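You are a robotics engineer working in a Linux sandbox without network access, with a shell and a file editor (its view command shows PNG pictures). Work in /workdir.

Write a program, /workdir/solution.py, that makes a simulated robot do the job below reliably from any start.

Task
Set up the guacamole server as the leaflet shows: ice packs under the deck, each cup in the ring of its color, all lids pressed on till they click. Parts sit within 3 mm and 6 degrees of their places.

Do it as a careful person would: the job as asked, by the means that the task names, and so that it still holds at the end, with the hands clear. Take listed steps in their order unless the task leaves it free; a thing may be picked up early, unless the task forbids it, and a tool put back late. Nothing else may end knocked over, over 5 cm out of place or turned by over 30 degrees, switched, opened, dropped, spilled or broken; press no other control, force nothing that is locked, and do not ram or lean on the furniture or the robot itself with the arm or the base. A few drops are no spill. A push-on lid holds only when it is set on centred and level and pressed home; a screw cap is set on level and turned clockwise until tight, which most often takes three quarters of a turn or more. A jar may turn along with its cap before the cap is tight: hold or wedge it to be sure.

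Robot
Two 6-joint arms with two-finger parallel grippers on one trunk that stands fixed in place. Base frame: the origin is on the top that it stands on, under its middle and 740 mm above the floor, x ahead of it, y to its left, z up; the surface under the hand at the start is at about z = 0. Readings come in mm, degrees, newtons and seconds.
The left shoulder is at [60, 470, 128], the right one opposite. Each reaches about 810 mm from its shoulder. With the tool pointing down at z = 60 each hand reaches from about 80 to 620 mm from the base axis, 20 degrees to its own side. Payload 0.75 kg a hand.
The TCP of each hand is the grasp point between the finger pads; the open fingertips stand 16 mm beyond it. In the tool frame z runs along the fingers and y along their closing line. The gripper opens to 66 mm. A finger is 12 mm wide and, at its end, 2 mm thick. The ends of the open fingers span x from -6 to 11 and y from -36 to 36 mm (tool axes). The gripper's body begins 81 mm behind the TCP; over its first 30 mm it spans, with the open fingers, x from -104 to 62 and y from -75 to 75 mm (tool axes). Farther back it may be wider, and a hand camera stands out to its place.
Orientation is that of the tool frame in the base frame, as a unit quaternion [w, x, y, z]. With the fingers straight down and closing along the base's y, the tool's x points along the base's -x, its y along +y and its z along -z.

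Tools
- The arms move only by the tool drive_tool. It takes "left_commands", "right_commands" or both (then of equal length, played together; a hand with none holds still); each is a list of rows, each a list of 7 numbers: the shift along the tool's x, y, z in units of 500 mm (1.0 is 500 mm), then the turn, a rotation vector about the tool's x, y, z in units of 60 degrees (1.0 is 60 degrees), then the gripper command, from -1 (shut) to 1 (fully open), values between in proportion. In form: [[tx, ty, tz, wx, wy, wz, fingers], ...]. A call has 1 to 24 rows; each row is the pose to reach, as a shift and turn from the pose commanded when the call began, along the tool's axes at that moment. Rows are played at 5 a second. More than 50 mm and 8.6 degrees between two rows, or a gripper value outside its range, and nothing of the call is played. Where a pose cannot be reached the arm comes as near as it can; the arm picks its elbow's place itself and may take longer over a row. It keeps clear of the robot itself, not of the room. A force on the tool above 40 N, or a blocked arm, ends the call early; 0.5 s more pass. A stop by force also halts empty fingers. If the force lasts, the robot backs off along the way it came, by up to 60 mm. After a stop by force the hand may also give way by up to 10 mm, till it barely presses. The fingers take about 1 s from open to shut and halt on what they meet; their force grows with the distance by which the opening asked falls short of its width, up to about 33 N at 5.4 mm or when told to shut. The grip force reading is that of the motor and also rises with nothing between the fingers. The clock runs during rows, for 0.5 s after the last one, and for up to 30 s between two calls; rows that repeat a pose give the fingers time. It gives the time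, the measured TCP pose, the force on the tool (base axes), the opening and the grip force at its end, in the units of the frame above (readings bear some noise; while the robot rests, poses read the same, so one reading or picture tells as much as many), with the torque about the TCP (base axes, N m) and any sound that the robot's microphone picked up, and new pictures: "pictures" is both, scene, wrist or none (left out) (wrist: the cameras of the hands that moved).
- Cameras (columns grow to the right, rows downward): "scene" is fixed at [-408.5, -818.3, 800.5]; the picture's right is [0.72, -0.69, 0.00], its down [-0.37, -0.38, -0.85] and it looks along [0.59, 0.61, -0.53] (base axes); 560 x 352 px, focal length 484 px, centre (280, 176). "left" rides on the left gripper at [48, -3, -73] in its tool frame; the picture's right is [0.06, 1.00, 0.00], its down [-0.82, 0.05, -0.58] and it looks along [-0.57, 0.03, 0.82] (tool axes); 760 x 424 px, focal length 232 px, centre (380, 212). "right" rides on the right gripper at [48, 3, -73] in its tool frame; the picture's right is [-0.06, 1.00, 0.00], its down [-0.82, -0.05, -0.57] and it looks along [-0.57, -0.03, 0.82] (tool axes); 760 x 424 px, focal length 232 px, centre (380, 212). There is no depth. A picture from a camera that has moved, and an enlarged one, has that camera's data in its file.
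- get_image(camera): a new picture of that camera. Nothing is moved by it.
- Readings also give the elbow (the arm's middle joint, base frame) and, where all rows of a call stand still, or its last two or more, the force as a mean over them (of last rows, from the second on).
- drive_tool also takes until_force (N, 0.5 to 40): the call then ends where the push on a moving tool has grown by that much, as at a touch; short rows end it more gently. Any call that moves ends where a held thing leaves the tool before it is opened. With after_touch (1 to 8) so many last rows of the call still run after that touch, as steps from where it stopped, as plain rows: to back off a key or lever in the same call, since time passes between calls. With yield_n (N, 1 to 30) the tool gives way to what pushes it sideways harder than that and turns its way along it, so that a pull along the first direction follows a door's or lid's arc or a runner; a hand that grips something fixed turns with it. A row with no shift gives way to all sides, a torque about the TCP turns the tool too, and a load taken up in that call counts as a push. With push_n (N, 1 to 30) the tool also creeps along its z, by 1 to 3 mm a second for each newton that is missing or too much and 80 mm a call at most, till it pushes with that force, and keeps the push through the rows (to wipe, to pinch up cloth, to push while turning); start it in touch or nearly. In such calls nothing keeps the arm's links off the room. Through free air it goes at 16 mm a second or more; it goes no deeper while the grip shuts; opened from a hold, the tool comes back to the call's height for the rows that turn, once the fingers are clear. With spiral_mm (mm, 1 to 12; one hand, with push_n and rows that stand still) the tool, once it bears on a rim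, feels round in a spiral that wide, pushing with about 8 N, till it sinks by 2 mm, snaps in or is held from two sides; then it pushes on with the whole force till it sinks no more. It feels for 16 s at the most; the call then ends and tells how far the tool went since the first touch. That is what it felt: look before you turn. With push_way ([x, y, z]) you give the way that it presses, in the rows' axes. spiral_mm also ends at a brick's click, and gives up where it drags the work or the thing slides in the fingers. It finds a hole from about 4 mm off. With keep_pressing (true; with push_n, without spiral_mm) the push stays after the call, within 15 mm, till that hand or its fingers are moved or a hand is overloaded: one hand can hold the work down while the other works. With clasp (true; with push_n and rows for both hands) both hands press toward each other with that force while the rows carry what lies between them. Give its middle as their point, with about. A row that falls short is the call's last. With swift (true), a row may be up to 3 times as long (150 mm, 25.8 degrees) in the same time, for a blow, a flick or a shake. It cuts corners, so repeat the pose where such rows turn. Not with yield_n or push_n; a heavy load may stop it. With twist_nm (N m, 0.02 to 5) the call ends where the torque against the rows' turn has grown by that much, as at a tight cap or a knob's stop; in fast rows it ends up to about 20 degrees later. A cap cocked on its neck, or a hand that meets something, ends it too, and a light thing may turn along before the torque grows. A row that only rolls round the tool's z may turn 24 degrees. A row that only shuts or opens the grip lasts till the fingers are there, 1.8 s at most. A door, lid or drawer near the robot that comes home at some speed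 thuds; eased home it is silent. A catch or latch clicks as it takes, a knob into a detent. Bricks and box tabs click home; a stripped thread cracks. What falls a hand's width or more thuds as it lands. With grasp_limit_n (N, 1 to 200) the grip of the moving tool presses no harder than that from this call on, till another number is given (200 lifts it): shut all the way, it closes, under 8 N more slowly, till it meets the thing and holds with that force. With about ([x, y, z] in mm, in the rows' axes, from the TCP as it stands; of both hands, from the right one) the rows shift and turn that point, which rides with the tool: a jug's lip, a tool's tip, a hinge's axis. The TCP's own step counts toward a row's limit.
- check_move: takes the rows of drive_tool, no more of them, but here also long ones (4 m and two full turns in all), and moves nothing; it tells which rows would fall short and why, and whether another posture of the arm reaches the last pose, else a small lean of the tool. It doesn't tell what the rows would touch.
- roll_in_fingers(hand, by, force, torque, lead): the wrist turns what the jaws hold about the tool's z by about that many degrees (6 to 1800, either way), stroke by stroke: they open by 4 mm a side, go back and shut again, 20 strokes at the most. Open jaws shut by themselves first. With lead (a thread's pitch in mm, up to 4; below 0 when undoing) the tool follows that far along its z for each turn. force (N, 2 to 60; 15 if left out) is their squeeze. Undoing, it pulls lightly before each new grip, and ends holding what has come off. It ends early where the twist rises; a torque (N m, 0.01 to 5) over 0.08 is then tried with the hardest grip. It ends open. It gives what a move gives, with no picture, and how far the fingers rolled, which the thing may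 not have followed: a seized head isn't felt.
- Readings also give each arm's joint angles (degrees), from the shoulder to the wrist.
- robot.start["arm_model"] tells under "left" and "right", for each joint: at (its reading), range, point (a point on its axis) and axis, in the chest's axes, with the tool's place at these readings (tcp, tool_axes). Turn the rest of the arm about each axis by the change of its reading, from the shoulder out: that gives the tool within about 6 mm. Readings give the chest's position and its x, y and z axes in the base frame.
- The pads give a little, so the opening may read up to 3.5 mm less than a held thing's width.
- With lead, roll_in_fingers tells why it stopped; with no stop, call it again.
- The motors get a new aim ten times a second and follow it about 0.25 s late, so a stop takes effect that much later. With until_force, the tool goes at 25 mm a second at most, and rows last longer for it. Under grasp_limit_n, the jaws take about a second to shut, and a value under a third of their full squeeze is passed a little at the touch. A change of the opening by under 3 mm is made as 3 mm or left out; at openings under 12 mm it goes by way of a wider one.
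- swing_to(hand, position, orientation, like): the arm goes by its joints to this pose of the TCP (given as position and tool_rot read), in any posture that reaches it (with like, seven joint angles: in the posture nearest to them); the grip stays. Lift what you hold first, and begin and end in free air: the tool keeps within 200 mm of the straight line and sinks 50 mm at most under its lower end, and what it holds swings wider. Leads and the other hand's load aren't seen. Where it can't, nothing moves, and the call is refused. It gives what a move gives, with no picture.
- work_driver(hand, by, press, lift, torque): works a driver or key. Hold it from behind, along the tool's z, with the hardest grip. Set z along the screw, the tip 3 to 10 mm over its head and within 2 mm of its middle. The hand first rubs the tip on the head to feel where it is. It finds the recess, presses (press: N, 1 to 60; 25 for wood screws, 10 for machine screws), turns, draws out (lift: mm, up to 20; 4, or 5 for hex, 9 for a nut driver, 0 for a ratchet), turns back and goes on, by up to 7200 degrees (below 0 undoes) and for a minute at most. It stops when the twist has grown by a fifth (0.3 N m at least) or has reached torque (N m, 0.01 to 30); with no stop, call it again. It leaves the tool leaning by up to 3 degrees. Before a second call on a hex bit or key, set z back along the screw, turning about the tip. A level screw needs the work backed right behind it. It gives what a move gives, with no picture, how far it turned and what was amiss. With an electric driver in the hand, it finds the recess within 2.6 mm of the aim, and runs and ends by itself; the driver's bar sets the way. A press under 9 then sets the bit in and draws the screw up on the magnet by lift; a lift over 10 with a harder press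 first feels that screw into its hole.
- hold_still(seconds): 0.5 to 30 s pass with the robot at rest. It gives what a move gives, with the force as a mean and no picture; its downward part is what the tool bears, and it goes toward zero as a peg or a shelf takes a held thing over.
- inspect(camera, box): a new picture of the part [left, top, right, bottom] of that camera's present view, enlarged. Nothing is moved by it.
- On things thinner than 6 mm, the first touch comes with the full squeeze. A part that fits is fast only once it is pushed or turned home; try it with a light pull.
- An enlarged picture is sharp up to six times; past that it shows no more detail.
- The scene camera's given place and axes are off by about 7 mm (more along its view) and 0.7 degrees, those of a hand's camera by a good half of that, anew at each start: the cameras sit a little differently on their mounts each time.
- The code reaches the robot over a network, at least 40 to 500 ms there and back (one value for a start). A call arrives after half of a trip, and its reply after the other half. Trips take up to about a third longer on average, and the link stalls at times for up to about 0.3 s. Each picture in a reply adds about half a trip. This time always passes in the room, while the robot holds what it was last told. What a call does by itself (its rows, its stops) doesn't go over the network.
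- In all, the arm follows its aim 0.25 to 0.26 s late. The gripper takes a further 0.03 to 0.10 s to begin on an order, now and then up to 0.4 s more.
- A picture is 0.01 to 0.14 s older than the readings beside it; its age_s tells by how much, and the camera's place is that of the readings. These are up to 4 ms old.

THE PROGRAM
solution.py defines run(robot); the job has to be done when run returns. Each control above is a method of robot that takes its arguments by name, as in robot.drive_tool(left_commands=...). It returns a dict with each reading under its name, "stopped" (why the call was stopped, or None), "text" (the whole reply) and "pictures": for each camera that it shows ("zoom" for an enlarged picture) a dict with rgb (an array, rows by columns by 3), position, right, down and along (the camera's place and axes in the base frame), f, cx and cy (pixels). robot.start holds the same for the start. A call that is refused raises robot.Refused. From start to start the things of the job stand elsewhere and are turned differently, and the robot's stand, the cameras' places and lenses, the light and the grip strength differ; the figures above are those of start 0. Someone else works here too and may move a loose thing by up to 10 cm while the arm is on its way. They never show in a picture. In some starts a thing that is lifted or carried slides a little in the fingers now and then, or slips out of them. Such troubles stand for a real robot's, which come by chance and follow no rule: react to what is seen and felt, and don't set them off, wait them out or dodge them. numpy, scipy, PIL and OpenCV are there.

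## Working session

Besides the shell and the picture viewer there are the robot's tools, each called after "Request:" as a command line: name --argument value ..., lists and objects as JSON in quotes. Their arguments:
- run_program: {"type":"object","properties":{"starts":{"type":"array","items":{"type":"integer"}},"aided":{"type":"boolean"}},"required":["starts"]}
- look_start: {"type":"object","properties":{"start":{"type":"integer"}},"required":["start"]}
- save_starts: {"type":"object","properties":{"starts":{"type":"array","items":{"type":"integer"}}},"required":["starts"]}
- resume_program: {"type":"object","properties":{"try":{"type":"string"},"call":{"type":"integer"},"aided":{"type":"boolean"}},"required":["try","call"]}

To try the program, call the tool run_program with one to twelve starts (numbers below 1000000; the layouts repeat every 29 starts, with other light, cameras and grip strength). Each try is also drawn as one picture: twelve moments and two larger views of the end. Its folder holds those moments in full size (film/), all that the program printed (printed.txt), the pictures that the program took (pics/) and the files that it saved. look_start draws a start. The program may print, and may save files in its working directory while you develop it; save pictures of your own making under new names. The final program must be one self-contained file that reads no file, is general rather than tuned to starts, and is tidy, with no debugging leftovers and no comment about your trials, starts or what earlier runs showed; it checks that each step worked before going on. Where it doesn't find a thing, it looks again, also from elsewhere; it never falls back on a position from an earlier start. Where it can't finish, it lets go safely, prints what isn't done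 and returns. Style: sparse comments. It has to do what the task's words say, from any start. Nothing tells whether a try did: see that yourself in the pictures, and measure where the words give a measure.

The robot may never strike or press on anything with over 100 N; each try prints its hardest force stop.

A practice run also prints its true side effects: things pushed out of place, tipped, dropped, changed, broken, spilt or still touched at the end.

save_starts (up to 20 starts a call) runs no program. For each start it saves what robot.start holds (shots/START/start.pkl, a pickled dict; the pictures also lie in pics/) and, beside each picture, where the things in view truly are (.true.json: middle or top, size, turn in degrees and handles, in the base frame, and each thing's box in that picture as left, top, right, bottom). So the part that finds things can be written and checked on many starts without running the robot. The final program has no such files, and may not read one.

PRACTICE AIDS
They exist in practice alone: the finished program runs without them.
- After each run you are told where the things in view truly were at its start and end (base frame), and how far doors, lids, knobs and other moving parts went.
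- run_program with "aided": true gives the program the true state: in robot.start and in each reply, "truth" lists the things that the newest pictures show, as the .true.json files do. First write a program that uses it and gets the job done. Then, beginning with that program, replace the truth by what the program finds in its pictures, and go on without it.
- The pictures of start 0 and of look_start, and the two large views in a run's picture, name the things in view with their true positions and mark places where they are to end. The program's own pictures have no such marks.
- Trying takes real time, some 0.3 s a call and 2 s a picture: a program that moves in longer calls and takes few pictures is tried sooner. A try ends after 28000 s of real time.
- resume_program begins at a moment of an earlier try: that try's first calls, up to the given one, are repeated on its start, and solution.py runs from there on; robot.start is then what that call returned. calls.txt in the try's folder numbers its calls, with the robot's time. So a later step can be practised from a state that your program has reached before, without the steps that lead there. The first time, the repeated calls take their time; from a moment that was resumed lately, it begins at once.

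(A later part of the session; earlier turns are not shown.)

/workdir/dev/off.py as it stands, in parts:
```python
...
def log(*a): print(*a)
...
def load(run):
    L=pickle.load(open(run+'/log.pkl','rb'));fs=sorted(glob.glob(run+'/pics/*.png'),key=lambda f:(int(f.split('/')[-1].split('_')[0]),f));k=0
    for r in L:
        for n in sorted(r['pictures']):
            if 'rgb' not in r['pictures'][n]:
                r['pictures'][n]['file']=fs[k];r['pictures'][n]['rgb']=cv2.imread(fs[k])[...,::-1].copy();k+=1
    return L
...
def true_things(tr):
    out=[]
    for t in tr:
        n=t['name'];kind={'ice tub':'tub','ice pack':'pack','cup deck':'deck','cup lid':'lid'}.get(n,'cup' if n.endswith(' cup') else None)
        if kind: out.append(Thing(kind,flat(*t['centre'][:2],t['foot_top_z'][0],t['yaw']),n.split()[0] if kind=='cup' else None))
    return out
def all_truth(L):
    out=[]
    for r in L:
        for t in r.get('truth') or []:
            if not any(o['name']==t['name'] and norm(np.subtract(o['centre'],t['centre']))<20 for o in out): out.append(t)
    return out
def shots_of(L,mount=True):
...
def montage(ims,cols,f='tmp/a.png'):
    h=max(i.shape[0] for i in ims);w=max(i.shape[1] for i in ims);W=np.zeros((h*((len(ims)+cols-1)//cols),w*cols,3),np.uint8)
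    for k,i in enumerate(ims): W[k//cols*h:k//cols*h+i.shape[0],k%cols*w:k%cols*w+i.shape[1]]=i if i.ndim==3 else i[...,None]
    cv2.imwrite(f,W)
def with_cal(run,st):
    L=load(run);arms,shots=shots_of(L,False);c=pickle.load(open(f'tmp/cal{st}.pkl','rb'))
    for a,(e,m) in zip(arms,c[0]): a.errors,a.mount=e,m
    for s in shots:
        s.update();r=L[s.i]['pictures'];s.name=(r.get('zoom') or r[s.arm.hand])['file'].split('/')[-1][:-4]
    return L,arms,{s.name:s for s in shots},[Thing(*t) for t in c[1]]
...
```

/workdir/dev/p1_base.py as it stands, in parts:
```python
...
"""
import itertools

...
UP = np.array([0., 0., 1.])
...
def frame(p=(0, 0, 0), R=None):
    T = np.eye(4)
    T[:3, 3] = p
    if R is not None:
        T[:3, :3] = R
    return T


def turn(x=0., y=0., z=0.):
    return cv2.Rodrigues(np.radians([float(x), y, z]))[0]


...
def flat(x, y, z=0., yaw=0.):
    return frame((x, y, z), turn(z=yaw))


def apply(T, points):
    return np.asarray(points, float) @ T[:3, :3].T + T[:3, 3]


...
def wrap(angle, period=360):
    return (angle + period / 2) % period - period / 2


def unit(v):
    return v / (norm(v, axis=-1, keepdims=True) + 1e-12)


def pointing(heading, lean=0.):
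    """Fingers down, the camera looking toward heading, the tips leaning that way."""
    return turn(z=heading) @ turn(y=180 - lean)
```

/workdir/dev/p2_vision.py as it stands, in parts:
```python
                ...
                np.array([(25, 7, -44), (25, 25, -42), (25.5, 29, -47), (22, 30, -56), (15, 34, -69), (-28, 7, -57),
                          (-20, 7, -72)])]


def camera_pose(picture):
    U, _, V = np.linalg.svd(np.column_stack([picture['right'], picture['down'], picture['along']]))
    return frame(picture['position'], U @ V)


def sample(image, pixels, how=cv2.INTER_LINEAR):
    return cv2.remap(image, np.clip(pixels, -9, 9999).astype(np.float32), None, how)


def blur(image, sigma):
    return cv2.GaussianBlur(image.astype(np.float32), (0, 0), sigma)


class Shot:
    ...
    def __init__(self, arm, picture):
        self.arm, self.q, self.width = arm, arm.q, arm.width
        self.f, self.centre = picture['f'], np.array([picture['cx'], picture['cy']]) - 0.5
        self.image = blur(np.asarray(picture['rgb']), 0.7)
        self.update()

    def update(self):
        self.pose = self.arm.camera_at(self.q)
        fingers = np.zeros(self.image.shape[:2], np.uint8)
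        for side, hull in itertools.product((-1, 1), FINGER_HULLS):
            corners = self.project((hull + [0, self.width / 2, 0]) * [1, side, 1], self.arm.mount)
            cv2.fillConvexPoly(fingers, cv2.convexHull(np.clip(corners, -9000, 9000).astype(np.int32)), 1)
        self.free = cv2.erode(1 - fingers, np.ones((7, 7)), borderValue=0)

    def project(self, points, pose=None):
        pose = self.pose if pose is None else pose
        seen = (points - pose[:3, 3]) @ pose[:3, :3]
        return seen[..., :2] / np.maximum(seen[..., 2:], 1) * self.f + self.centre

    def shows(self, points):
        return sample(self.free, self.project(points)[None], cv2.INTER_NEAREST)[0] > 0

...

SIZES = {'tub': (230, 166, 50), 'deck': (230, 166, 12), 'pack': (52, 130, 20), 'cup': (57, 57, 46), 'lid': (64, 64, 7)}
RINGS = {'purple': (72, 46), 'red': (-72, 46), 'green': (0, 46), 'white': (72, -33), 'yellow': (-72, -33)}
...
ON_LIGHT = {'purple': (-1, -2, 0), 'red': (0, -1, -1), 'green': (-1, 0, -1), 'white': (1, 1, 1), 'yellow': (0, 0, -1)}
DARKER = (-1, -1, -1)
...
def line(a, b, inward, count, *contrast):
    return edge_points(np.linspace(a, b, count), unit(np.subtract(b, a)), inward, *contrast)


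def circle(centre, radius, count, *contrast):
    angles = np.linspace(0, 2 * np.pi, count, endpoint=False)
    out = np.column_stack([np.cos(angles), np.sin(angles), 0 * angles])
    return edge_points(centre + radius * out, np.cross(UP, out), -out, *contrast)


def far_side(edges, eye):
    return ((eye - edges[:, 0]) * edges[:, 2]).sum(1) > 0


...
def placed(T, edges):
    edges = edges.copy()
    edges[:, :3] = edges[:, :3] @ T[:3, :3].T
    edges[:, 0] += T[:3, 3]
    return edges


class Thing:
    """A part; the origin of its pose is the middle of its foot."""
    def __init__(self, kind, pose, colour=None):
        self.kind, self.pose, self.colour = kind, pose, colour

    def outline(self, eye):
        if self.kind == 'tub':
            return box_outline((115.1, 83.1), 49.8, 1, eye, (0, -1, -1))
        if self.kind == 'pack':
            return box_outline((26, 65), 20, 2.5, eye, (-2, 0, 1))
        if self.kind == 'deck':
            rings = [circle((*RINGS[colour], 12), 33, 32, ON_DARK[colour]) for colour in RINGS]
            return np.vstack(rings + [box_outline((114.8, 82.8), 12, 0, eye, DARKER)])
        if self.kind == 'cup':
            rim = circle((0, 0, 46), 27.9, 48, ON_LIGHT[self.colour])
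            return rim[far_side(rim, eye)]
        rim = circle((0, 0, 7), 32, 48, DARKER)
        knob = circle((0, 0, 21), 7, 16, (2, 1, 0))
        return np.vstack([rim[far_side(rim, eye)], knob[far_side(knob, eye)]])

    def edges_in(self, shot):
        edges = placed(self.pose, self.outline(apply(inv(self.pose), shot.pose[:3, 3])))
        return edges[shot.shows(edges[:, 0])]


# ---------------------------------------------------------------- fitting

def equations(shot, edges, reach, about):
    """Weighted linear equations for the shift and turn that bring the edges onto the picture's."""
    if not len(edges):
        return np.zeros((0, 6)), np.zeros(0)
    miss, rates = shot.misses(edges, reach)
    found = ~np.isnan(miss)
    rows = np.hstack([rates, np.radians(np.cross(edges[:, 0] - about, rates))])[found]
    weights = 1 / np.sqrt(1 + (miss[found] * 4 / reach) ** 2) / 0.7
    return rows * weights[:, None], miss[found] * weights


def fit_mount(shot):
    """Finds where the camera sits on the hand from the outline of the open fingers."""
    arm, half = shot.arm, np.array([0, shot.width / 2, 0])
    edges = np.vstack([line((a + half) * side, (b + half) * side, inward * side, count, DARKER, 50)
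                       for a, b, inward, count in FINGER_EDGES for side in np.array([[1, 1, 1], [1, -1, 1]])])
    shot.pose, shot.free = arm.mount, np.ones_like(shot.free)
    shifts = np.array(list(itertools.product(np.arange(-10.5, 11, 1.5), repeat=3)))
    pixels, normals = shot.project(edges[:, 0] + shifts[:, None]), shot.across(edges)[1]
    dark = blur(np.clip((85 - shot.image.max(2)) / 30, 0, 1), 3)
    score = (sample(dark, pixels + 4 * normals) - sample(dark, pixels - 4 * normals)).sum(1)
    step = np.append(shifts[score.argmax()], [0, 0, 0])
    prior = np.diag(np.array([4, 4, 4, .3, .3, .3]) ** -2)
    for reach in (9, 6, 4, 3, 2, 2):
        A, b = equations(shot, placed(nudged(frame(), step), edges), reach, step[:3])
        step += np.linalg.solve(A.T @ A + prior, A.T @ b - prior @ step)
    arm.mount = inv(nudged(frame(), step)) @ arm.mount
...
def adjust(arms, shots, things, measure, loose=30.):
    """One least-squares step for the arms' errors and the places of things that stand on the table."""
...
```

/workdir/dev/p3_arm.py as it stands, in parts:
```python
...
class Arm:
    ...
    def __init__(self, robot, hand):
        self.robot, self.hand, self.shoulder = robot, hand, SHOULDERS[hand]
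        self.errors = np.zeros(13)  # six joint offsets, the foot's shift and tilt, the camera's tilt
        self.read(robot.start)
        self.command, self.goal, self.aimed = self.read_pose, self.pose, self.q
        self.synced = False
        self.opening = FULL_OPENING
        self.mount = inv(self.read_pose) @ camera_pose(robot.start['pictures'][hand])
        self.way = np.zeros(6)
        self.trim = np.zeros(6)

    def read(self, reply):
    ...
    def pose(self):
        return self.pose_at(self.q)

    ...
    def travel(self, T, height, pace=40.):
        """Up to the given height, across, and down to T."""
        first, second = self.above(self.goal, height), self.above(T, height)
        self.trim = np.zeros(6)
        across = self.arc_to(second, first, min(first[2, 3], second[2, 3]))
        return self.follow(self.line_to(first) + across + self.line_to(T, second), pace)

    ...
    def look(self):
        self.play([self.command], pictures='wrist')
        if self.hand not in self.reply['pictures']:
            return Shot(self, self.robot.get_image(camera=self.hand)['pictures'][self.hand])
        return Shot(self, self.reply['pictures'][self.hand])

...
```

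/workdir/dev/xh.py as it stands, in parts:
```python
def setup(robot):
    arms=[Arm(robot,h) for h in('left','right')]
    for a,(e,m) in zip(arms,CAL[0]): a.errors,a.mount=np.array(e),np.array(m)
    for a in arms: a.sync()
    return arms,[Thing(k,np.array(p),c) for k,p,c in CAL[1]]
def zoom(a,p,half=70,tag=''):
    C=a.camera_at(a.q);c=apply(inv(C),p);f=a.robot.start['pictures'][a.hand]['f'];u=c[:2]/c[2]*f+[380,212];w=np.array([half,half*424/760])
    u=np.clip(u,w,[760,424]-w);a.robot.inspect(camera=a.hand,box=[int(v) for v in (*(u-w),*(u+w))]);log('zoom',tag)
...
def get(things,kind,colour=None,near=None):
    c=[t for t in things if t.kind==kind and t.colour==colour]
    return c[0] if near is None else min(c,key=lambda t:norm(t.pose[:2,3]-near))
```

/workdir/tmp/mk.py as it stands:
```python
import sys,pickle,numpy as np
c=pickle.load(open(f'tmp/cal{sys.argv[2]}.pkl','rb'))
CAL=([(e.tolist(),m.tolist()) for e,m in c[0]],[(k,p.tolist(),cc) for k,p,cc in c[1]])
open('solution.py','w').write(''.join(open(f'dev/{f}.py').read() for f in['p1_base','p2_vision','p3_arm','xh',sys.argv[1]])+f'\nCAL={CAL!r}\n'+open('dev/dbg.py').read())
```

```bash
cd /workdir && python - <<'E'
s=open('dev/p2_vision.py').read()
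s=s.replace('''def camera_pose(picture):''','''HUES = {'red': (1, 9, .35, 1), 'brown': (18, 7, .22, 1), 'yellow': (44, 7, .42, 1), 'green': (100, 35, .22, 1),
        'blue': (212, 8, .35, 1), 'purple': (298, 38, .12, 1), 'cream': (48, 15, .05, .26)}


def camera_pose(picture):''').replace("(-20, 7, -72)])]\n\n\nHUES","(-20, 7, -72)])]\n# hue, its tolerance, least and greatest saturation\nHUES")
s=s.replace('''        self.update()

    def update(self):''','''        self.update()
        shades = self.image[self.free > 0][::5]
        light = np.median(shades[shades.min(1) >= np.percentile(shades.min(1), 60)], axis=0)
        arm.casts.append(light / light.mean())
        self.white = np.median(arm.casts[:9], axis=0) * light.mean()

    @functools.cached_property
    def colours(self):
        hue, saturation, value = cv2.split(cv2.cvtColor((self.image / self.white).astype(np.float32), cv2.COLOR_RGB2HSV))
        masks = {name: (abs(wrap(hue - middle)) < spread) & (saturation > least) & (saturation <= most)
                 for name, (middle, spread, least, most) in HUES.items()}
        masks['cream'] &= value > 0.5
        masks.update(grey=(saturation < 0.06) & (value > 0.6), white=(saturation < 0.1) & (value > 0.8),
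                     dark=(saturation < 0.2) & (value < 0.68))
        return masks

    def update(self):''')
a=s.index("        if self.kind == 'cup':\n            rim");b=s.index("# ---------------------------------------------------------------- fitting")
s=s[:a]+'''        if self.kind == 'cup':
            rim, band = (circle((0, 0, z), 28.1, 48, ON_LIGHT[self.colour]) for z in (45.8, 26.3))
            mouth = circle((0, 0, 46), 25.2, 48 * (self.colour == 'white'), DARKER)
            return np.vstack([rim[far_side(rim, eye)], band[~far_side(band, eye) & steep(band, eye)], mouth])
        top, foot = (circle((0, 0, z), radius, 48, DARKER) for z, radius in ((8.5, 31.5), (0.5, 31.8)))
        knob = circle((0, 0, 20.2), 7.8, 24, (2, 1, -1))
        return np.vstack([top[far_side(top, eye)], foot[~far_side(foot, eye)], knob[far_side(knob, eye)]])

    def covers(self, points, margin=0.):
        """Which of the points lie inside the part, grown by the margin."""
        x, y, z = np.moveaxis(apply(inv(self.pose), points), -1, 0)

        def block(half_x, half_y, top, middle=0):
            return (abs(x) < half_x + margin) & (abs(y - middle) < half_y + margin) & (z < top + margin)

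        def post(radius, top):
            return (np.hypot(x, y) < radius + margin) & (z < top + margin)

        if self.kind == 'tub':
            inside = block(115, 83, 50) & ((abs(x) > 111 - margin) | (abs(y) > 79 - margin))
        elif self.kind == 'deck':
            holes = np.any([np.hypot(x - u, y - v) < 24 - margin for u, v in RINGS.values()], axis=0)
            inside = block(115, 83, 12) & ~holes | block(6, 23, 35, -32)
        elif self.kind == 'pack':
            inside = block(26, 65, 20)
        elif self.kind == 'cup':
            inside = post(np.where(z > 26, 28.3, 22), 46)
        else:
            inside = post(32, 9) | post(8, 21)
        return inside & (z > -margin)

    def edges_in(self, shot, others=()):
        eye = shot.pose[:3, 3]
        edges = placed(self.pose, self.outline(apply(inv(self.pose), eye)))
        edges = edges[shot.shows(edges[:, 0])]
        for other in others:
            if other is not self and norm(other.place - self.place) < other.radius + self.radius + 40:
                rays = edges[:, :1] + np.arange(3, 120, 2.5)[:, None] * unit(eye - edges[:, :1])
                edges = edges[~other.covers(rays, 0.8).any(1)]
        return edges


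'''+s[b:]
s=s.replace('''        self.kind, self.pose, self.colour = kind, pose, colour
''','''        self.kind, self.pose, self.colour = kind, pose, colour
        self.radius = RADII[kind]
        self.name = f'{colour} {kind}' if colour else kind

    @property
    def place(self):
        return self.pose[:2, 3]
''')
s=s.replace("SIZES = {'tub': (230, 166, 50), 'deck': (230, 166, 12), 'pack': (52, 130, 20), 'cup': (57, 57, 46), 'lid': (64, 64, 7)}","RADII = {'tub': 140, 'deck': 142, 'pack': 70, 'cup': 29, 'lid': 32, 'ring': 33}")
open('dev/p2_vision.py','w').write(s)
s=open('dev/p3_arm.py').read()
s=s.replace("        self.way = np.zeros(6)\n","        self.casts = []\n        self.way = np.zeros(6)\n")
open('dev/p3_arm.py','w').write(s)
s=open('dev/p1_base.py').read()
s=s.replace("import itertools","import functools\nimport itertools")
open('dev/p1_base.py','w').write(s)
E
cat > dev/p2b_spot.py <<'E'
# ---------------------------------------------------------------- finding

TABLE = np.array([[-70., -560.], [700., 660.]])
SYMMETRY = {'tub': 180, 'pack': 180, 'deck': 360}
PARTS = [('tub', None, 1), ('deck', None, 1), ('pack', None, 2), ('lid', None, 5)] + [('cup', c, 1) for c in RINGS]


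def pattern(kind, colour):
    """Bands around a box: colour, whether it belongs there, height, middle, half size, from, to."""
    o = (0, 0)
    if kind == 'tub':
        return [('brown', 1, 50, o, (115, 83), -20, 0), ('brown', 0, 50, o, (115, 83), 2, 22)]
    if kind == 'pack':
        return [('blue', 1, 17, o, (26, 65), -30, 0), ('blue', 0, 17, o, (26, 65), 2, 14)]
    if kind == 'deck':
        return [(c, 1, 12, RINGS[c], o, 25.5, 32.5) for c in RINGS] + [('dark', 1, 12, (0, -30), (36, 50), -24, 0)]
    if kind == 'ring':
        return [(colour, 1, 12, o, o, 26, 32), (colour, 0, 12, o, o, 0, 21), ('dark', 1, 12, o, o, 34, 39)]
    if kind == 'lid':
        return [('cream', 1, 20, o, o, 0, 7.5), ('grey', 1, 15, o, o, 14, 30)]
    if colour == 'white':
        return [('cream', 1, 43, o, o, 0, 23), ('cream', 0, 43, o, o, 29, 40), ('grey', 1, 43, o, o, 34, 46)]
    return [(colour, 1, 45, o, o, 0, 20), (colour, 1, 45, o, o, 20, 28), (colour, 0, 45, o, o, 30, 42)]


def ground(region, cell, z=0.):
    x, y = np.meshgrid(*(np.arange(low, high, cell) for low, high in np.transpose(region)))
    return np.dstack([x, y, np.full_like(x, z)])


def from_above(shots, colour, points):
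    """How much of the colour the pictures show at these points; steep, near views count most."""
    total, weights = 0.25e-3, 1e-3
    for shot in shots:
        pixels, rays = shot.project(points), shot.pose[:3, 3] - points
        weight = sample(shot.free, pixels, cv2.INTER_NEAREST) * np.maximum(unit(rays)[..., 2] - 0.4, 0) ** 2
        total = total + weight * sample(shot.colours[colour].astype(np.float32), pixels)
        weights = weights + weight
    return (total / weights).astype(np.float32), np.float32(1e-3 / weights)


def spot(kind, colour, shots, region=TABLE, floor=0., least=0.5):
    """Places where the pictures show such a part, the likeliest first, as (score, part)."""
    cell = 2.5 if kind not in SYMMETRY else 4.
    span = np.ceil((RADII[kind] + 25) / cell) * cell
    region = region + np.array([[-span], [span]])
    bands, views = pattern(kind, colour), {}
    for name, _, z, *_ in bands:
        if (name, z) not in views:
            views[name, z] = from_above(shots, name, ground(region, cell, floor + z))
    yaws = np.arange(0, SYMMETRY.get(kind, 1), 3 if len(shots) > 1 or kind == 'deck' else 5)
    scores = []
    for yaw in yaws:
        around, score = (ground([[-span] * 2, [span + 1] * 2], cell) @ turn(z=yaw))[..., :2], 1
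        for name, wanted, z, middle, half, start, end in bands:
            beyond = abs(around - middle) - half
            distance = norm(np.maximum(beyond, 0), axis=2) + np.minimum(beyond.max(2), 0)
            kernel = np.float32((distance >= start) & (distance <= end))
            share, unseen = views[name, z]
            match = cv2.filter2D(share if wanted else 1 - share - 0.25 * unseen, -1, kernel / kernel.sum())
            score = score * np.maximum(match, 0.05)
        scores.append(score)
    best, score = np.argmax(scores, axis=0), np.max(scores, axis=0) ** (1.5 / len(bands))
    points, found = ground(region, cell, floor), []
    while score.max() > least and len(found) < 12:
        at = np.unravel_index(score.argmax(), score.shape)
        found.append((score[at], Thing(kind, flat(*points[at], yaws[best[at]]), colour)))
        score[norm(points - points[at], axis=2) < 55] = 0
    return found


def rough_calibration(arms, shots):
    """Fits the arms' errors so that the pictures agree on where the small parts are."""
    sightings = []
    for kind, colour in [p[:2] for p in PARTS[2:]] + [('ring', c) for c in RINGS if c != 'white']:
        height = pattern(kind, colour)[0][2]
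        for shot in shots:
            near = np.clip(shot.pose[:2, 3] + [[-380], [380]], *TABLE)
            for _, thing in spot(kind, colour, [shot], near, least=0.62):
                sightings.append((thing, shot, height, apply(inv(shot.pose), np.append(thing.place, height))))

    def measure(shot, mark):
        rows, misses = [np.zeros((0, 6))], [np.zeros(0)]
        for _, seen_in, height, ray in groups[mark]:
            if seen_in is shot:
                point = np.append(mark.place, height)
                miss = shot.project(ray, frame()) - shot.project(point)
                rates = (shot.project(point + 0.01 * np.eye(3)) - shot.project(point)).T * 100
                weight = 0.5 / np.sqrt(1 + (norm(miss) * 6 / gate) ** 2)
                rows.append(weight * np.hstack([rates, np.radians(np.cross(point - shot.pose[:3, 3], rates))]))
                misses.append(weight * miss)
        return np.vstack(rows), np.concatenate(misses)

    for gate in (50, 40, 30, 20, 12):
        for thing, shot, height, ray in sightings:
            way = shot.pose[:3, :3] @ ray
            thing.pose = flat(*(shot.pose[:2, 3] + way[:2] * (height - shot.pose[2, 3]) / way[2]))
        close = np.array([[a.name == b.name and norm(a.place - b.place) < gate for a, *_ in sightings]
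                          for b, *_ in sightings])
        groups = {}
        while len(close) and close.sum(1).max() > 1:
            members = np.flatnonzero(close[close.sum(1).argmax()])
            mark = Thing('ring', flat(*np.mean([sightings[k][0].place for k in members], axis=0)))
            groups[mark] = [sightings[k] for k in members]
            close[members], close[:, members] = False, False
        for _ in range(3 if groups else 0):
            adjust(arms, shots, list(groups), measure)
    log('sightings', len(sightings), [(g[0][0].name, len(g)) for g in groups.values()])  #D


def fine_calibration(arms, shots, things):
    for reach in (8, 8, 6, 6, 4, 4, 3, 2, 2):
        adjust(arms, shots, things,
               lambda shot, thing: equations(shot, thing.edges_in(shot, things), reach, shot.pose[:3, 3]))


E
cat > tmp/t3.py <<'E'
exec(open('dev/off.py').read())
for st in map(int,sys.argv[1:]):
    L=load(f'runs/010_start{st}');arms,shots=shots_of(L);c=pickle.load(open(f'tmp/cal{st}.pkl','rb'));TT=true_things(all_truth(L))
    t0=time.time();rough_calibration(arms,shots);t1=time.time()
    print(st,'rough',*[(a.errors-e)[:6].round(1) for a,(e,m) in zip(arms,c[0])])
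    things=[]
    for k,cc,n in PARTS:
        f=spot(k,cc,shots,least=.25);things+=[t for _,t in f[:n]]
        print(' ',cc or k,[(round(float(s),2),int(min([norm(t.place-u.place) for u in TT if u.name==t.name]+[999]))) for s,t in f[:n+1]],end='')
    t2=time.time();fine_calibration(arms,shots,things);print('\n  fine',*[(a.errors-e)[:6].round(1) for a,(e,m) in zip(arms,c[0])],np.diff([t0,t1,t2,time.time()]))
E
python tmp/t3.py 1 6 9 12 15 > tmp/o1.txt & python tmp/t3.py 17 23 26 27 28 > tmp/o2.txt; wait; cat tmp/o1.txt tmp/o2.txt | grep -v sightings; grep sightings tmp/o1.txt | head -2
```

```text
1 rough [ 0.1  0.3 -0.4 -0.3  0.2  0.3] [-0.3 -0.1 -0.  -0.   0.1  0.1]
17 rough [ 0.  -0.8  0.3 -0.  -0.3  0. ] [-0.1  0.1 -0.3  0.2  0.5 -0. ]
  tub [(0.86, 2), (0.56, 59)]  deck [(0.83, 5)]  pack [(0.96, 4), (0.94, 4), (0.58, 53)]  lid [(0.98, 2), (0.9, 2), (0.85, 3), (0.74, 2), (0.67, 2), (0.64, 105)]  purple [(0.89, 3)]  red [(0.94, 3), (0.39, 985)]  green [(0.92, 5)]  white [(0.91, 0), (0.55, 448)]  yellow [(0.94, 3), (0.29, 947)]
sightings 121 [('pack', 13), ('red cup', 12), ('lid', 11), ('lid', 9), ('purple cup', 7), ('yellow cup', 7), ('lid', 6), ('green cup', 6), ('yellow ring', 6), ('lid', 5), ('white cup', 5), ('pack', 4), ('lid', 4), ('purple ring', 3), ('red ring', 3), ('green ring', 3)]Traceback (most recent call last):
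  File "/workdir/tmp/t3.py", line 10, in <module>
    t2=time.time();fine_calibration(arms,shots,things);print('\n  fine',*[(a.errors-e)[:6].round(1) for a,(e,m) in zip(arms,c[0])],np.diff([t0,t1,t2,time.time()]))
                   ~~~~~~~~~~~~~~~~^^^^^^^^^^^^^^^^^^^
  File "p2b_spot", line 113, in fine_calibration
  File "p2_vision", line 252, in adjust
  File "p2b_spot", line 114, in <lambda>
  File "p2_vision", line 199, in edges_in
  File "p2_vision", line 169, in outline
NameError: name 'steep' is not defined
Traceback (most recent call last):
  File "/workdir/tmp/t3.py", line 10, in <module>
    t2=time.time();fine_calibration(arms,shots,things);print('\n  fine',*[(a.errors-e)[:6].round(1) for a,(e,m) in zip(arms,c[0])],np.diff([t0,t1,t2,time.time()]))
                   ~~~~~~~~~~~~~~~~^^^^^^^^^^^^^^^^^^^
  File "p2b_spot", line 113, in fine_calibration
  File "p2_vision", line 252, in adjust
  File "p2b_spot", line 114, in <lambda>
  File "p2_vision", line 199, in edges_in
  File "p2_vision", line 169, in outline
NameError: name 'steep' is not defined
```

```bash
cd /workdir && python - <<'E'
s=open('dev/p2_vision.py').read()
s=s.replace('''def far_side(edges, eye):
    return ((eye - edges[:, 0]) * edges[:, 2]).sum(1) > 0
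''','''def slant(edges, eye):
    """Above zero where the eye looks at an edge from over its inside."""
    rays = eye - edges[:, 0]
    return (rays * edges[:, 2]).sum(1) / rays[:, 2]
''')
s=s.replace("band[~far_side(band, eye) & steep(band, eye)]","band[abs(slant(band, eye) + 0.14) < 0.14]").replace("~far_side(foot, eye)","slant(foot, eye) < 0")
import re
s=re.sub(r"far_side\((\w+), eye\)",r"slant(\1, eye) > 0",s)
s=s.replace('''        return masks
''','''        masks['edge'] = np.hypot(*np.gradient(np.log(blur(self.image.mean(2), 1.2) + 10))) > 0.013
        masks['plain'] = masks['grey'] & ~masks['edge']
        return masks
''')
open('dev/p2_vision.py','w').write(s)
s=open('dev/p2b_spot.py').read()
s=s.replace("[('cream', 1, 20, o, o, 0, 7.5), ('grey', 1, 15, o, o, 14, 30)]","""[('cream', 1, 20, o, o, 0, 7), ('grey', 1, 20, o, o, 14, 28), ('edge', 1, 5, o, o, 30.5, 34),
                ('plain', 1, 5, o, o, 39, 46)]""")
s=s.replace("axis=2) < 55]","axis=2) < RADII[kind] + 20]")
open('dev/p2b_spot.py','w').write(s)
E
python tmp/t3.py 1 6 9 12 15 > tmp/o1.txt & python tmp/t3.py 17 23 26 27 28 > tmp/o2.txt; wait; cat tmp/o1.txt tmp/o2.txt | grep -v sightings
```

```text
1 rough [ 0.2  0.3 -0.5 -0.4  0.2  0.4] [-0.1 -0.2  0.2 -0.3  0.   0.1]
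  tub [(0.91, 4), (0.42, 159)]  deck [(0.76, 5)]  pack [(0.96, 6), (0.93, 8), (0.46, 86)]  lid [(0.97, 3), (0.96, 5), (0.92, 7), (0.88, 6), (0.87, 7), (0.48, 132)]  purple [(0.91, 2), (0.25, 648)]  red [(0.91, 3)]  green [(0.9, 6)]  white [(0.91, 5), (0.54, 461)]  yellow [(0.93, 6)]
  fine [-0.2 -0.1 -0.1  0.   0.   0. ] [-0.1  0.1 -0.  -0.  -0.   0.1] [12.17  8.18  1.91]
6 rough [ 0.3  0.2 -0.1  0.   0.  -0.2] [ 0.6 -0.3  0.1  0.2 -0.  -0. ]
  tub [(0.93, 8), (0.43, 550)]  deck [(0.8, 2)]  pack [(0.95, 7), (0.94, 5), (0.46, 87)]  lid [(0.96, 10), (0.96, 10), (0.94, 9), (0.93, 6), (0.93, 10), (0.54, 137)]  purple [(0.92, 8)]  red [(0.9, 8), (0.32, 999)]  green [(0.88, 7)]  white [(0.95, 10), (0.5, 375)]  yellow [(0.86, 6)]
  fine [ 0.6 -0.1  0.   0.  -0.  -0. ] [ 0.5  0.2  0.1  0.  -0.2 -0.1] [11.62  8.22  1.86]
9 rough [ 1.1 -0.4 -0.2 -0.3  0.1  0.3] [ 0.4 -0.4 -0.2  0.3  0.2 -0.1]
  tub [(0.89, 6), (0.42, 155)]  deck [(0.73, 12)]  pack [(0.95, 11), (0.94, 6), (0.36, 101)]  lid [(0.95, 1), (0.91, 5), (0.91, 4), (0.89, 7), (0.83, 6), (0.53, 138)]  purple [(0.86, 4), (0.27, 580)]  red [(0.89, 4)]  green [(0.91, 5)]  white [(0.97, 4), (0.57, 262)]  yellow [(0.92, 5), (0.3, 447)]
  fine [ 0.7 -0.2  0.  -0.   0.   0. ] [ 0.7  0.1  0.   0.1 -0.2 -0.1] [11.85  8.34  1.9 ]
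12 rough [-0.4  0.3 -0.2  0.1 -0.   0.3] [-0.4 -0.1 -0.3  0.1  0.2 -0.1]
  tub [(0.95, 13), (0.59, 556)]  deck [(0.79, 15)]  pack [(0.96, 12), (0.87, 14), (0.37, 81)]  lid [(0.94, 11), (0.93, 11), (0.87, 11), (0.81, 13), (0.79, 13), (0.51, 126)]  purple [(0.88, 9), (0.26, 588)]  red [(0.92, 11)]  green [(0.91, 11)]  white [(0.83, 13), (0.59, 848)]  yellow [(0.89, 12), (0.25, 486)]
  fine [-0.4  0.2 -0.1  0.1 -0.1 -0. ] [-0.4  0.3 -0.4  0.1  0.  -0.1] [11.46  8.28  1.81]
15 rough [ 0.2  0.2 -0.3 -0.1  0.3  0.1] [ 0.2  0.   0.1  0.2 -0.3  0.1]
  tub [(0.92, 5), (0.45, 645)]  deck [(0.78, 5)]  pack [(0.93, 5), (0.92, 5), (0.38, 92)]  lid [(0.97, 4), (0.96, 4), (0.94, 6), (0.89, 6), (0.86, 4), (0.52, 109)]  purple [(0.91, 3), (0.25, 761)]  red [(0.96, 4), (0.41, 999)]  green [(0.96, 4)]  white [(0.95, 2), (0.55, 259)]  yellow [(0.86, 4), (0.28, 52)]
  fine [ 0.2 -0.1  0.   0.  -0.   0. ] [ 0.2  0.3 -0.1  0.1  0.   0.1] [11.92  8.36  1.71]
17 rough [ 0.2 -0.2 -0.1 -0.   0.2  0.1] [-0.1 -0.3  0.   0.1  0.  -0.1]
  tub [(0.86, 2), (0.39, 158)]  deck [(0.84, 4)]  pack [(0.95, 3), (0.94, 3), (0.39, 88)]  lid [(0.95, 1), (0.93, 2), (0.84, 1), (0.81, 2), (0.79, 2), (0.55, 93)]  purple [(0.9, 1)]  red [(0.94, 2), (0.37, 985)]  green [(0.93, 3)]  white [(0.92, 2), (0.55, 447)]  yellow [(0.92, 1)]
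  fine [ 0.1 -0.1  0.   0.  -0.  -0. ] [-0.   0.1 -0.1  0.  -0.  -0.1] [12.01  8.6   2.01]
23 rough [-0.6  0.   0.1  0.  -0.  -0.2] [-0.6  0.2  0.4 -0.1  0.2 -0.1]
  tub [(0.91, 5), (0.39, 163)]  deck [(0.9, 8)]  pack [(0.96, 7), (0.93, 7), (0.37, 83)]  lid [(0.93, 5), (0.89, 7), (0.86, 5), (0.8, 3), (0.76, 6), (0.56, 109)]  purple [(0.92, 2), (0.27, 874)]  red [(0.89, 7), (0.26, 661)]  green [(0.87, 5)]  white [(0.86, 6), (0.59, 600)]  yellow [(0.92, 7), (0.25, 724)]
  fine [-0.6 -0.1 -0.   0.1  0.  -0.1] [-0.5  0.3 -0.1  0.  -0.1  0.1] [11.4   8.42  1.83]
26 rough [-0.2 -0.3 -0.2 -0.   0.2 -0.2] [ 0.   0.2 -0.2  0.1  0.4 -0.1]
  tub [(0.92, 2), (0.42, 158)]  deck [(0.81, 1)]  pack [(0.94, 2), (0.94, 4), (0.38, 88)]  lid [(0.99, 2), (0.97, 1), (0.97, 1), (0.95, 0), (0.91, 4), (0.51, 161)]  purple [(0.88, 2), (0.26, 291)]  red [(0.93, 0), (0.35, 901)]  green [(0.9, 2)]  white [(0.94, 4), (0.51, 364)]  yellow [(0.92, 0)]
  fine [-0.  -0.1 -0.   0.  -0.   0. ] [ 0.   0.2  0.   0.1 -0.   0.1] [12.35  8.46  1.87]
27 rough [ 0.3 -0.3  0.1 -0.   0.2  0.1] [ 0.5 -0.2 -0.2 -0.1  0.2  0.2]
  tub [(0.83, 4), (0.38, 158)]  deck [(0.8, 4)]  pack [(0.95, 5), (0.94, 7), (0.37, 95)]  lid [(0.93, 5), (0.93, 6), (0.91, 2), (0.9, 3), (0.9, 3), (0.5, 154)]  purple [(0.93, 4)]  red [(0.95, 6), (0.4, 999)]  green [(0.93, 3)]  white [(0.95, 4), (0.5, 472)]  yellow [(0.95, 5), (0.7, 979)]
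  fine [ 0.2 -0.1  0.   0.  -0.  -0. ] [ 0.1 -0.1  0.   0.1 -0.  -0.1] [11.89  8.19  1.82]
28 rough [-0.5 -0.2 -0.2 -0.3  0.1  0.2] [-0.3 -0.1  0.   0.  -0.1  0.1]
  tub [(0.92, 7), (0.42, 158)]  deck [(0.79, 2)]  pack [(0.95, 8), (0.94, 7), (0.45, 354)]  lid [(0.97, 10), (0.93, 11), (0.88, 11), (0.87, 9), (0.84, 11), (0.53, 85)]  purple [(0.9, 11), (0.27, 679)]  red [(0.94, 9), (0.42, 996)]  green [(0.86, 7)]  white [(0.91, 9), (0.5, 970)]  yellow [(0.92, 10), (0.72, 946)]
  fine [-0.6 -0.1  0.   0.  -0.  -0. ] [-0.5  0.2 -0.1 -0.  -0.   0. ] [11.66  8.37  1.78]
```

```bash
cd /workdir && cat >> dev/p2b_spot.py <<'E'
def clutter_map(shots, things):
    """Heights, on a 10 mm grid, of all that is neither bare table nor a known part."""
    levels = np.arange(5., 260, 10)
    blocked, views = np.zeros((2, len(levels), *ground(TABLE, 10).shape[:2]))
    for shot in shots:
        tint = norm(blur(np.log(shot.image / shot.white + 0.05), 2) @ (np.eye(3) - 1 / 3), axis=2)
        bare = np.uint8(shot.colours['plain'] & (tint < 0.035))
        known = np.zeros_like(bare)
        for thing in things:
            cv2.fillConvexPoly(known, cv2.convexHull(np.int32(np.clip(shot.project(thing.hull(8)), -3000, 3000))), 1)
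        bare = cv2.morphologyEx(bare | known | 1 - shot.free, cv2.MORPH_OPEN, np.ones((15, 15)))
        for k, z in enumerate(levels):
            pixels = shot.project(ground(TABLE, 10, z))
            seen = sample(cv2.erode(shot.free, np.ones((15, 15))), pixels, cv2.INTER_NEAREST)
            views[k] += seen
            blocked[k] += seen * (1 - sample(bare, pixels, cv2.INTER_NEAREST))
    return 10. * np.cumprod(blocked > 0.7 * views, axis=0).sum(0)


E
python - <<'E'
s=open('dev/p2_vision.py').read()
s=s.replace('''    def covers(self''','''    def hull(self, margin=0.):
        """Points round the part's foot and top."""
        *half, top = SIZES[self.kind] / np.array([2, 2, 1])
        ring = circle((0, 0, 0), 1, 32, DARKER)[:, 0]
        if self.kind in SYMMETRY:
            ring /= abs(ring).max(1, keepdims=True)
        ring[:, :2] *= np.add(half, margin)
        return apply(self.pose, np.vstack([ring, ring + top * UP]))

    def covers(self''')
s=s.replace("RADII = {","SIZES = {'tub': (230, 166, 50), 'deck': (230, 166, 12), 'pack': (52, 130, 20), 'cup': (57, 57, 46), 'lid': (64, 64, 9)}\nRADII = {")
open('dev/p2_vision.py','w').write(s)
E
cat > tmp/t4.py <<'E'
exec(open('dev/off.py').read())
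ims=[]
for st in (1,6,9,12,15,17,23,26,27,28):
    L,arms,S,things=with_cal(f'runs/010_start{st}',st);H=clutter_map(list(S.values()),things)
    im=cv2.resize(cv2.applyColorMap(np.uint8(np.clip(H*1.25,0,255)),cv2.COLORMAP_JET),None,fx=4,fy=4,interpolation=0)
    for t in all_truth(L):
        P=apply(flat(*t['centre'],t['yaw']),np.array([[1,1,0],[1,-1,0],[-1,-1,0],[-1,1,0]])*t['size']/2)[:,:2]
        cv2.polylines(im,[np.int32((P-TABLE[0]+5)*.4)],True,(255,255,255) if true_things([t]) else (255,0,255))
    im=np.ascontiguousarray(im[::-1]);cv2.putText(im,str(st),(5,20),0,.6,(255,255,255));ims.append(im)
montage(ims,5)
E
rm -f tmp/a.png; time python tmp/t4.py
```

```text
real	0m14.449s
user	0m14.278s
sys	0m0.239s
```

View /workdir/tmp/a.png

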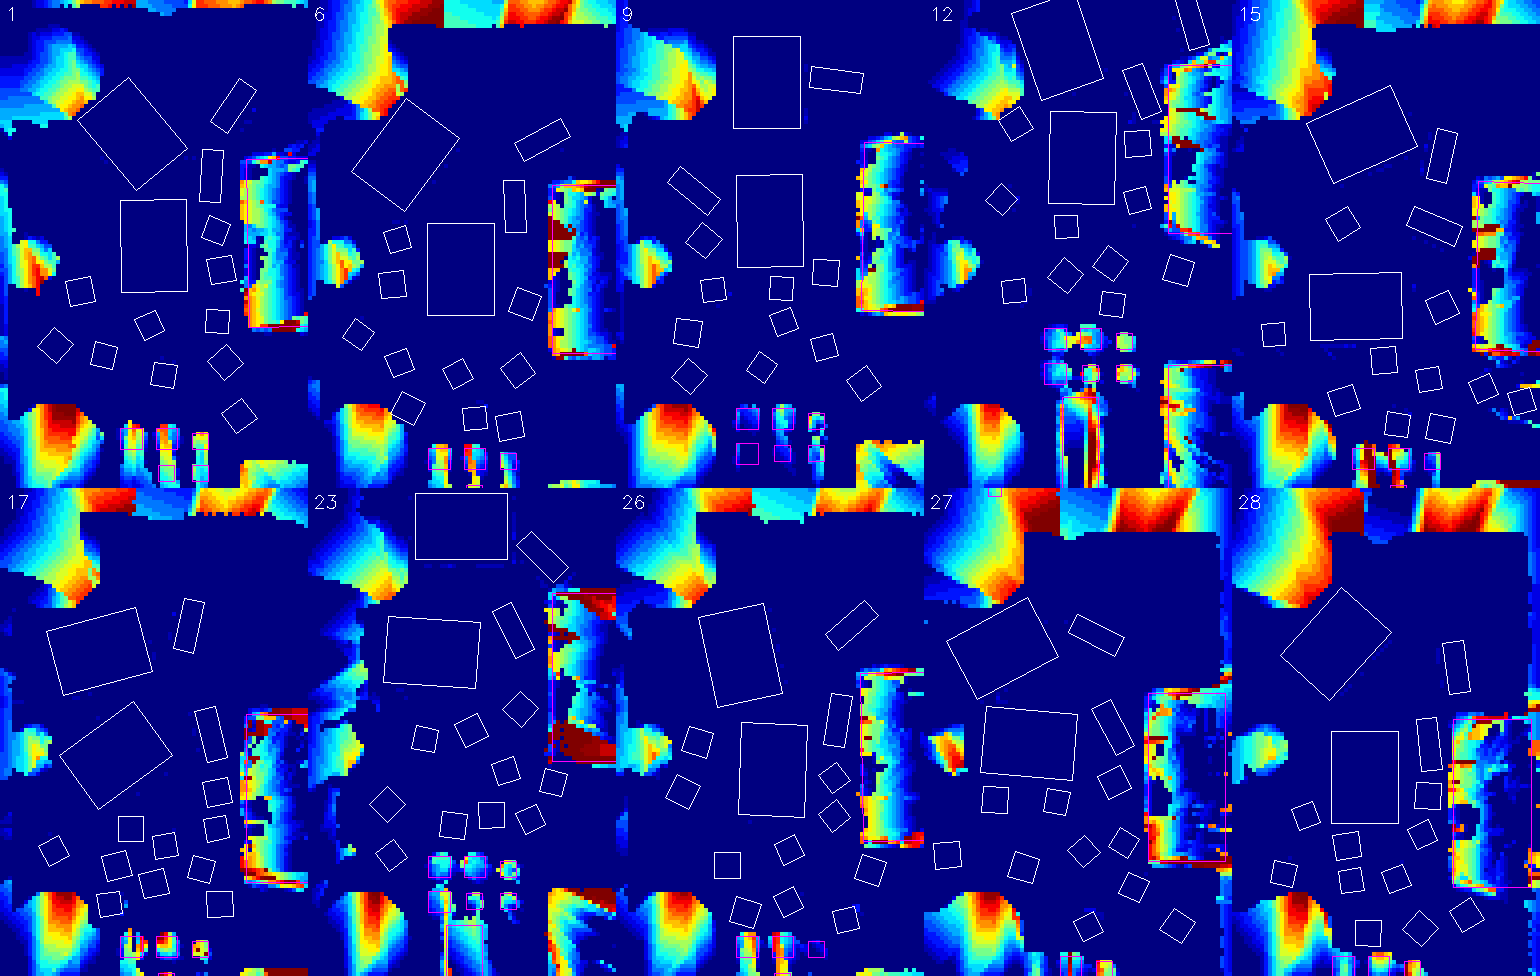

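```bash
cd /workdir && cat > dev/x4.py <<'E'
def run(robot):
    (L,R),things=setup(robot)
    L.travel(frame((200,130,260),pointing(-72,40)),260)
    for hd in (18,108,63):
        R.travel(frame((330,-270,130),pointing(hd)),130);L.look();zoom(L,apply(R.pose,(0,0,-90)),150)
E
python tmp/mk.py x4 1
```

```text
(no output)
```

Request:
run_program --starts '[1]' --aided true

```text
start 1: the program ran to its end; ended at 16 s after 12 calls; force stops 0; side effects: none; picture: runs/017_start1/film.png
truly, at the start (base frame, mm): ice tub middle [310.0, 39.0, 25.0], turned -89.0 degrees; ice pack middle [508.0, 390.0, 10.0], turned 146.0 degrees; ice pack middle [454.0, 216.0, 10.0], turned -3.0 degrees; cup deck middle [257.0, 319.0, 18.0], turned 130.0 degrees; green cup middle [465.0, 78.0, 23.0], turned -112.0 degrees; red cup middle [469.0, -149.0, 23.0], turned -3.0 degrees; purple cup middle [335.0, -283.0, 23.0], turned -99.0 degrees; yellow cup middle [299.0, -158.0, 23.0], turned 25.0 degrees; white cup middle [185.0, -234.0, 23.0], turned -13.0 degrees; cup lid middle [127.0, -73.0, 11.0], turned -78.0 degrees; cup lid middle [523.0, -385.0, 11.0], turned 38.0 degrees; cup lid middle [64.0, -209.0, 11.0], turned 49.0 degrees; cup lid middle [479.0, -20.0, 11.0], turned -80.0 degrees; cup lid middle [488.0, -252.0, 11.0], turned -48.0 degrees; guacamole server leaflet middle [641.0, 47.0, 133.0], turned -89.0 degrees; pit collar middle [342.0, -443.0, 12.0], turned -90.0 degrees
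truly, at the end (base frame, mm): ice tub middle [310.0, 39.0, 25.0], turned -89.0 degrees; ice pack middle [508.0, 390.0, 10.0], turned 146.0 degrees; ice pack middle [454.0, 216.0, 10.0], turned -3.0 degrees; cup deck middle [257.0, 319.0, 18.0], turned 130.0 degrees; green cup middle [465.0, 78.0, 23.0], turned -112.0 degrees; red cup middle [469.0, -149.0, 23.0], turned -3.0 degrees; purple cup middle [335.0, -283.0, 23.0], turned -99.0 degrees; yellow cup middle [299.0, -158.0, 23.0], turned 25.0 degrees; white cup middle [185.0, -234.0, 23.0], turned -13.0 degrees; cup lid middle [127.0, -73.0, 11.0], turned -78.0 degrees; cup lid middle [523.0, -385.0, 11.0], turned 38.0 degrees; cup lid middle [64.0, -209.0, 11.0], turned 49.0 degrees; cup lid middle [479.0, -20.0, 11.0], turned -80.0 degrees; cup lid middle [488.0, -252.0, 11.0], turned -48.0 degrees; pit collar middle [342.0, -443.0, 12.0], turned -90.0 degrees; pit collar middle [254.0, -443.0, 12.0], turned -90.0 degrees
```

```bash
cd /workdir && rm -f tmp/a.png; python - <<'E'
exec(open('dev/off.py').read())
L,arms,S,things=with_cal('runs/017_start1',1);ims=[]
for n,s in S.items():
    if 'zoom' not in n: continue
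    R=arms[1];R.read(L[s.i-1]);k=len(ims);ax=[np.array([1,0,0]),np.array([0,1,0]),unit(np.array([1,-1,0.]))][k]
    u,v=np.meshgrid(np.arange(-150,150,.5),np.arange(-240,30,.5));P=apply(R.pose,u[...,None]*ax+v[...,None]*UP)
    im=cv2.convertScaleAbs(sample(s.rgb,s.project(P))[...,::-1],alpha=1.7)
    for a in range(-100,101,50): cv2.line(im,((a+150)*2,0),((a+150)*2,540),(0,255,0),1)
    for a in range(-200,1,50): cv2.line(im,(0,(a+240)*2),(600,(a+240)*2),(0,255,0),1)
    ims.append(im)
montage(ims,3)
E
```

```text
(no output)
```

View /workdir/tmp/a.png

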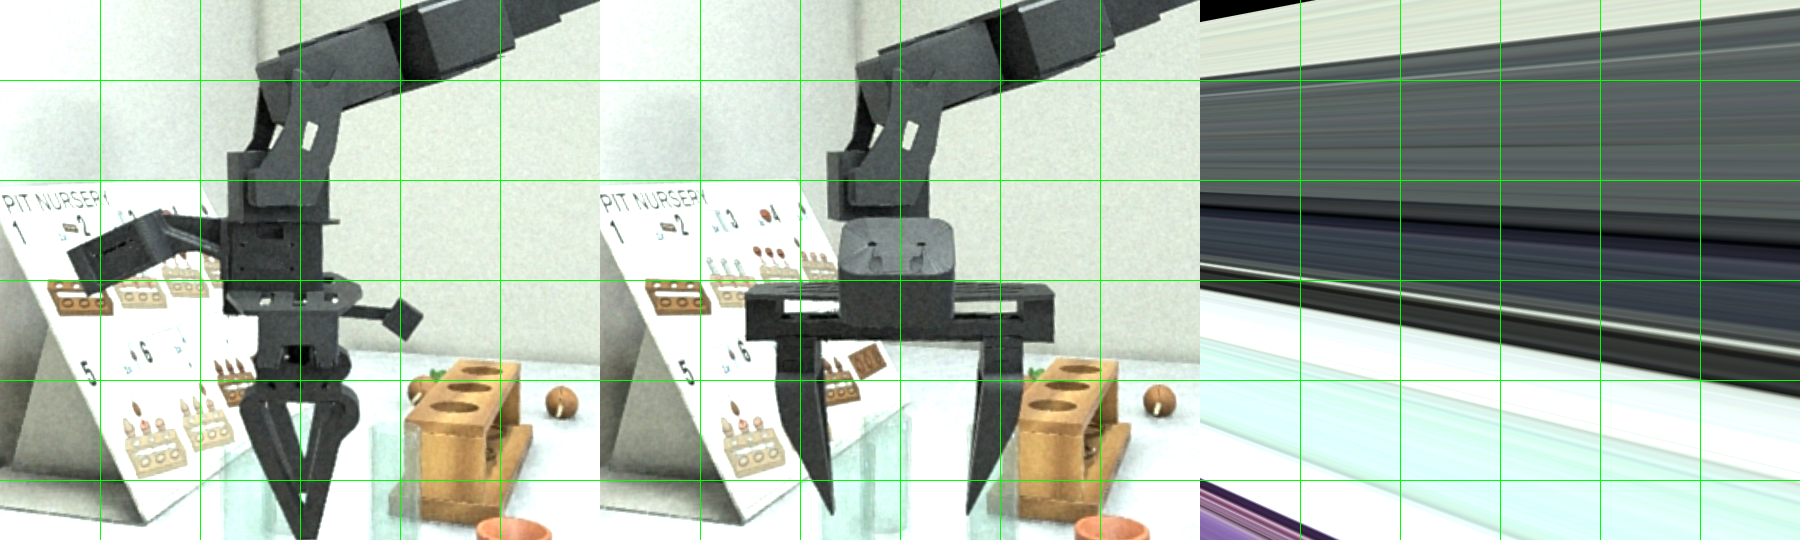

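```bash
cd /workdir && rm -f tmp/a.png; python - <<'E'
exec(open('dev/off.py').read())
L,arms,S,things=with_cal('runs/014_start1',1);V=list(S.values());print([(k,s.i) for k,s in enumerate(V)])
montage([cv2.resize(V[k].rgb[:330,:,::-1],None,fx=.8,fy=.8,interpolation=cv2.INTER_AREA) for k in(6,9,10,26,29,30,39,44,49,53,54,59)],3)
E
```

```text
[(0, 0), (1, 0), (2, 19), (3, 26), (4, 28), (5, 31), (6, 38), (7, 43), (8, 45), (9, 48), (10, 59), (11, 68), (12, 70), (13, 73), (14, 83), (15, 86), (16, 88), (17, 91), (18, 98), (19, 107), (20, 109), (21, 112), (22, 120), (23, 123), (24, 125), (25, 128), (26, 140), (27, 150), (28, 152), (29, 155), (30, 162), (31, 166), (32, 168), (33, 171), (34, 180), (35, 190), (36, 192), (37, 197), (38, 201), (39, 215), (40, 219), (41, 221), (42, 226), (43, 230), (44, 245), (45, 254), (46, 256), (47, 261), (48, 265), (49, 273), (50, 275), (51, 277), (52, 282), (53, 286), (54, 300), (55, 307), (56, 309), (57, 314), (58, 318), (59, 321)]
```

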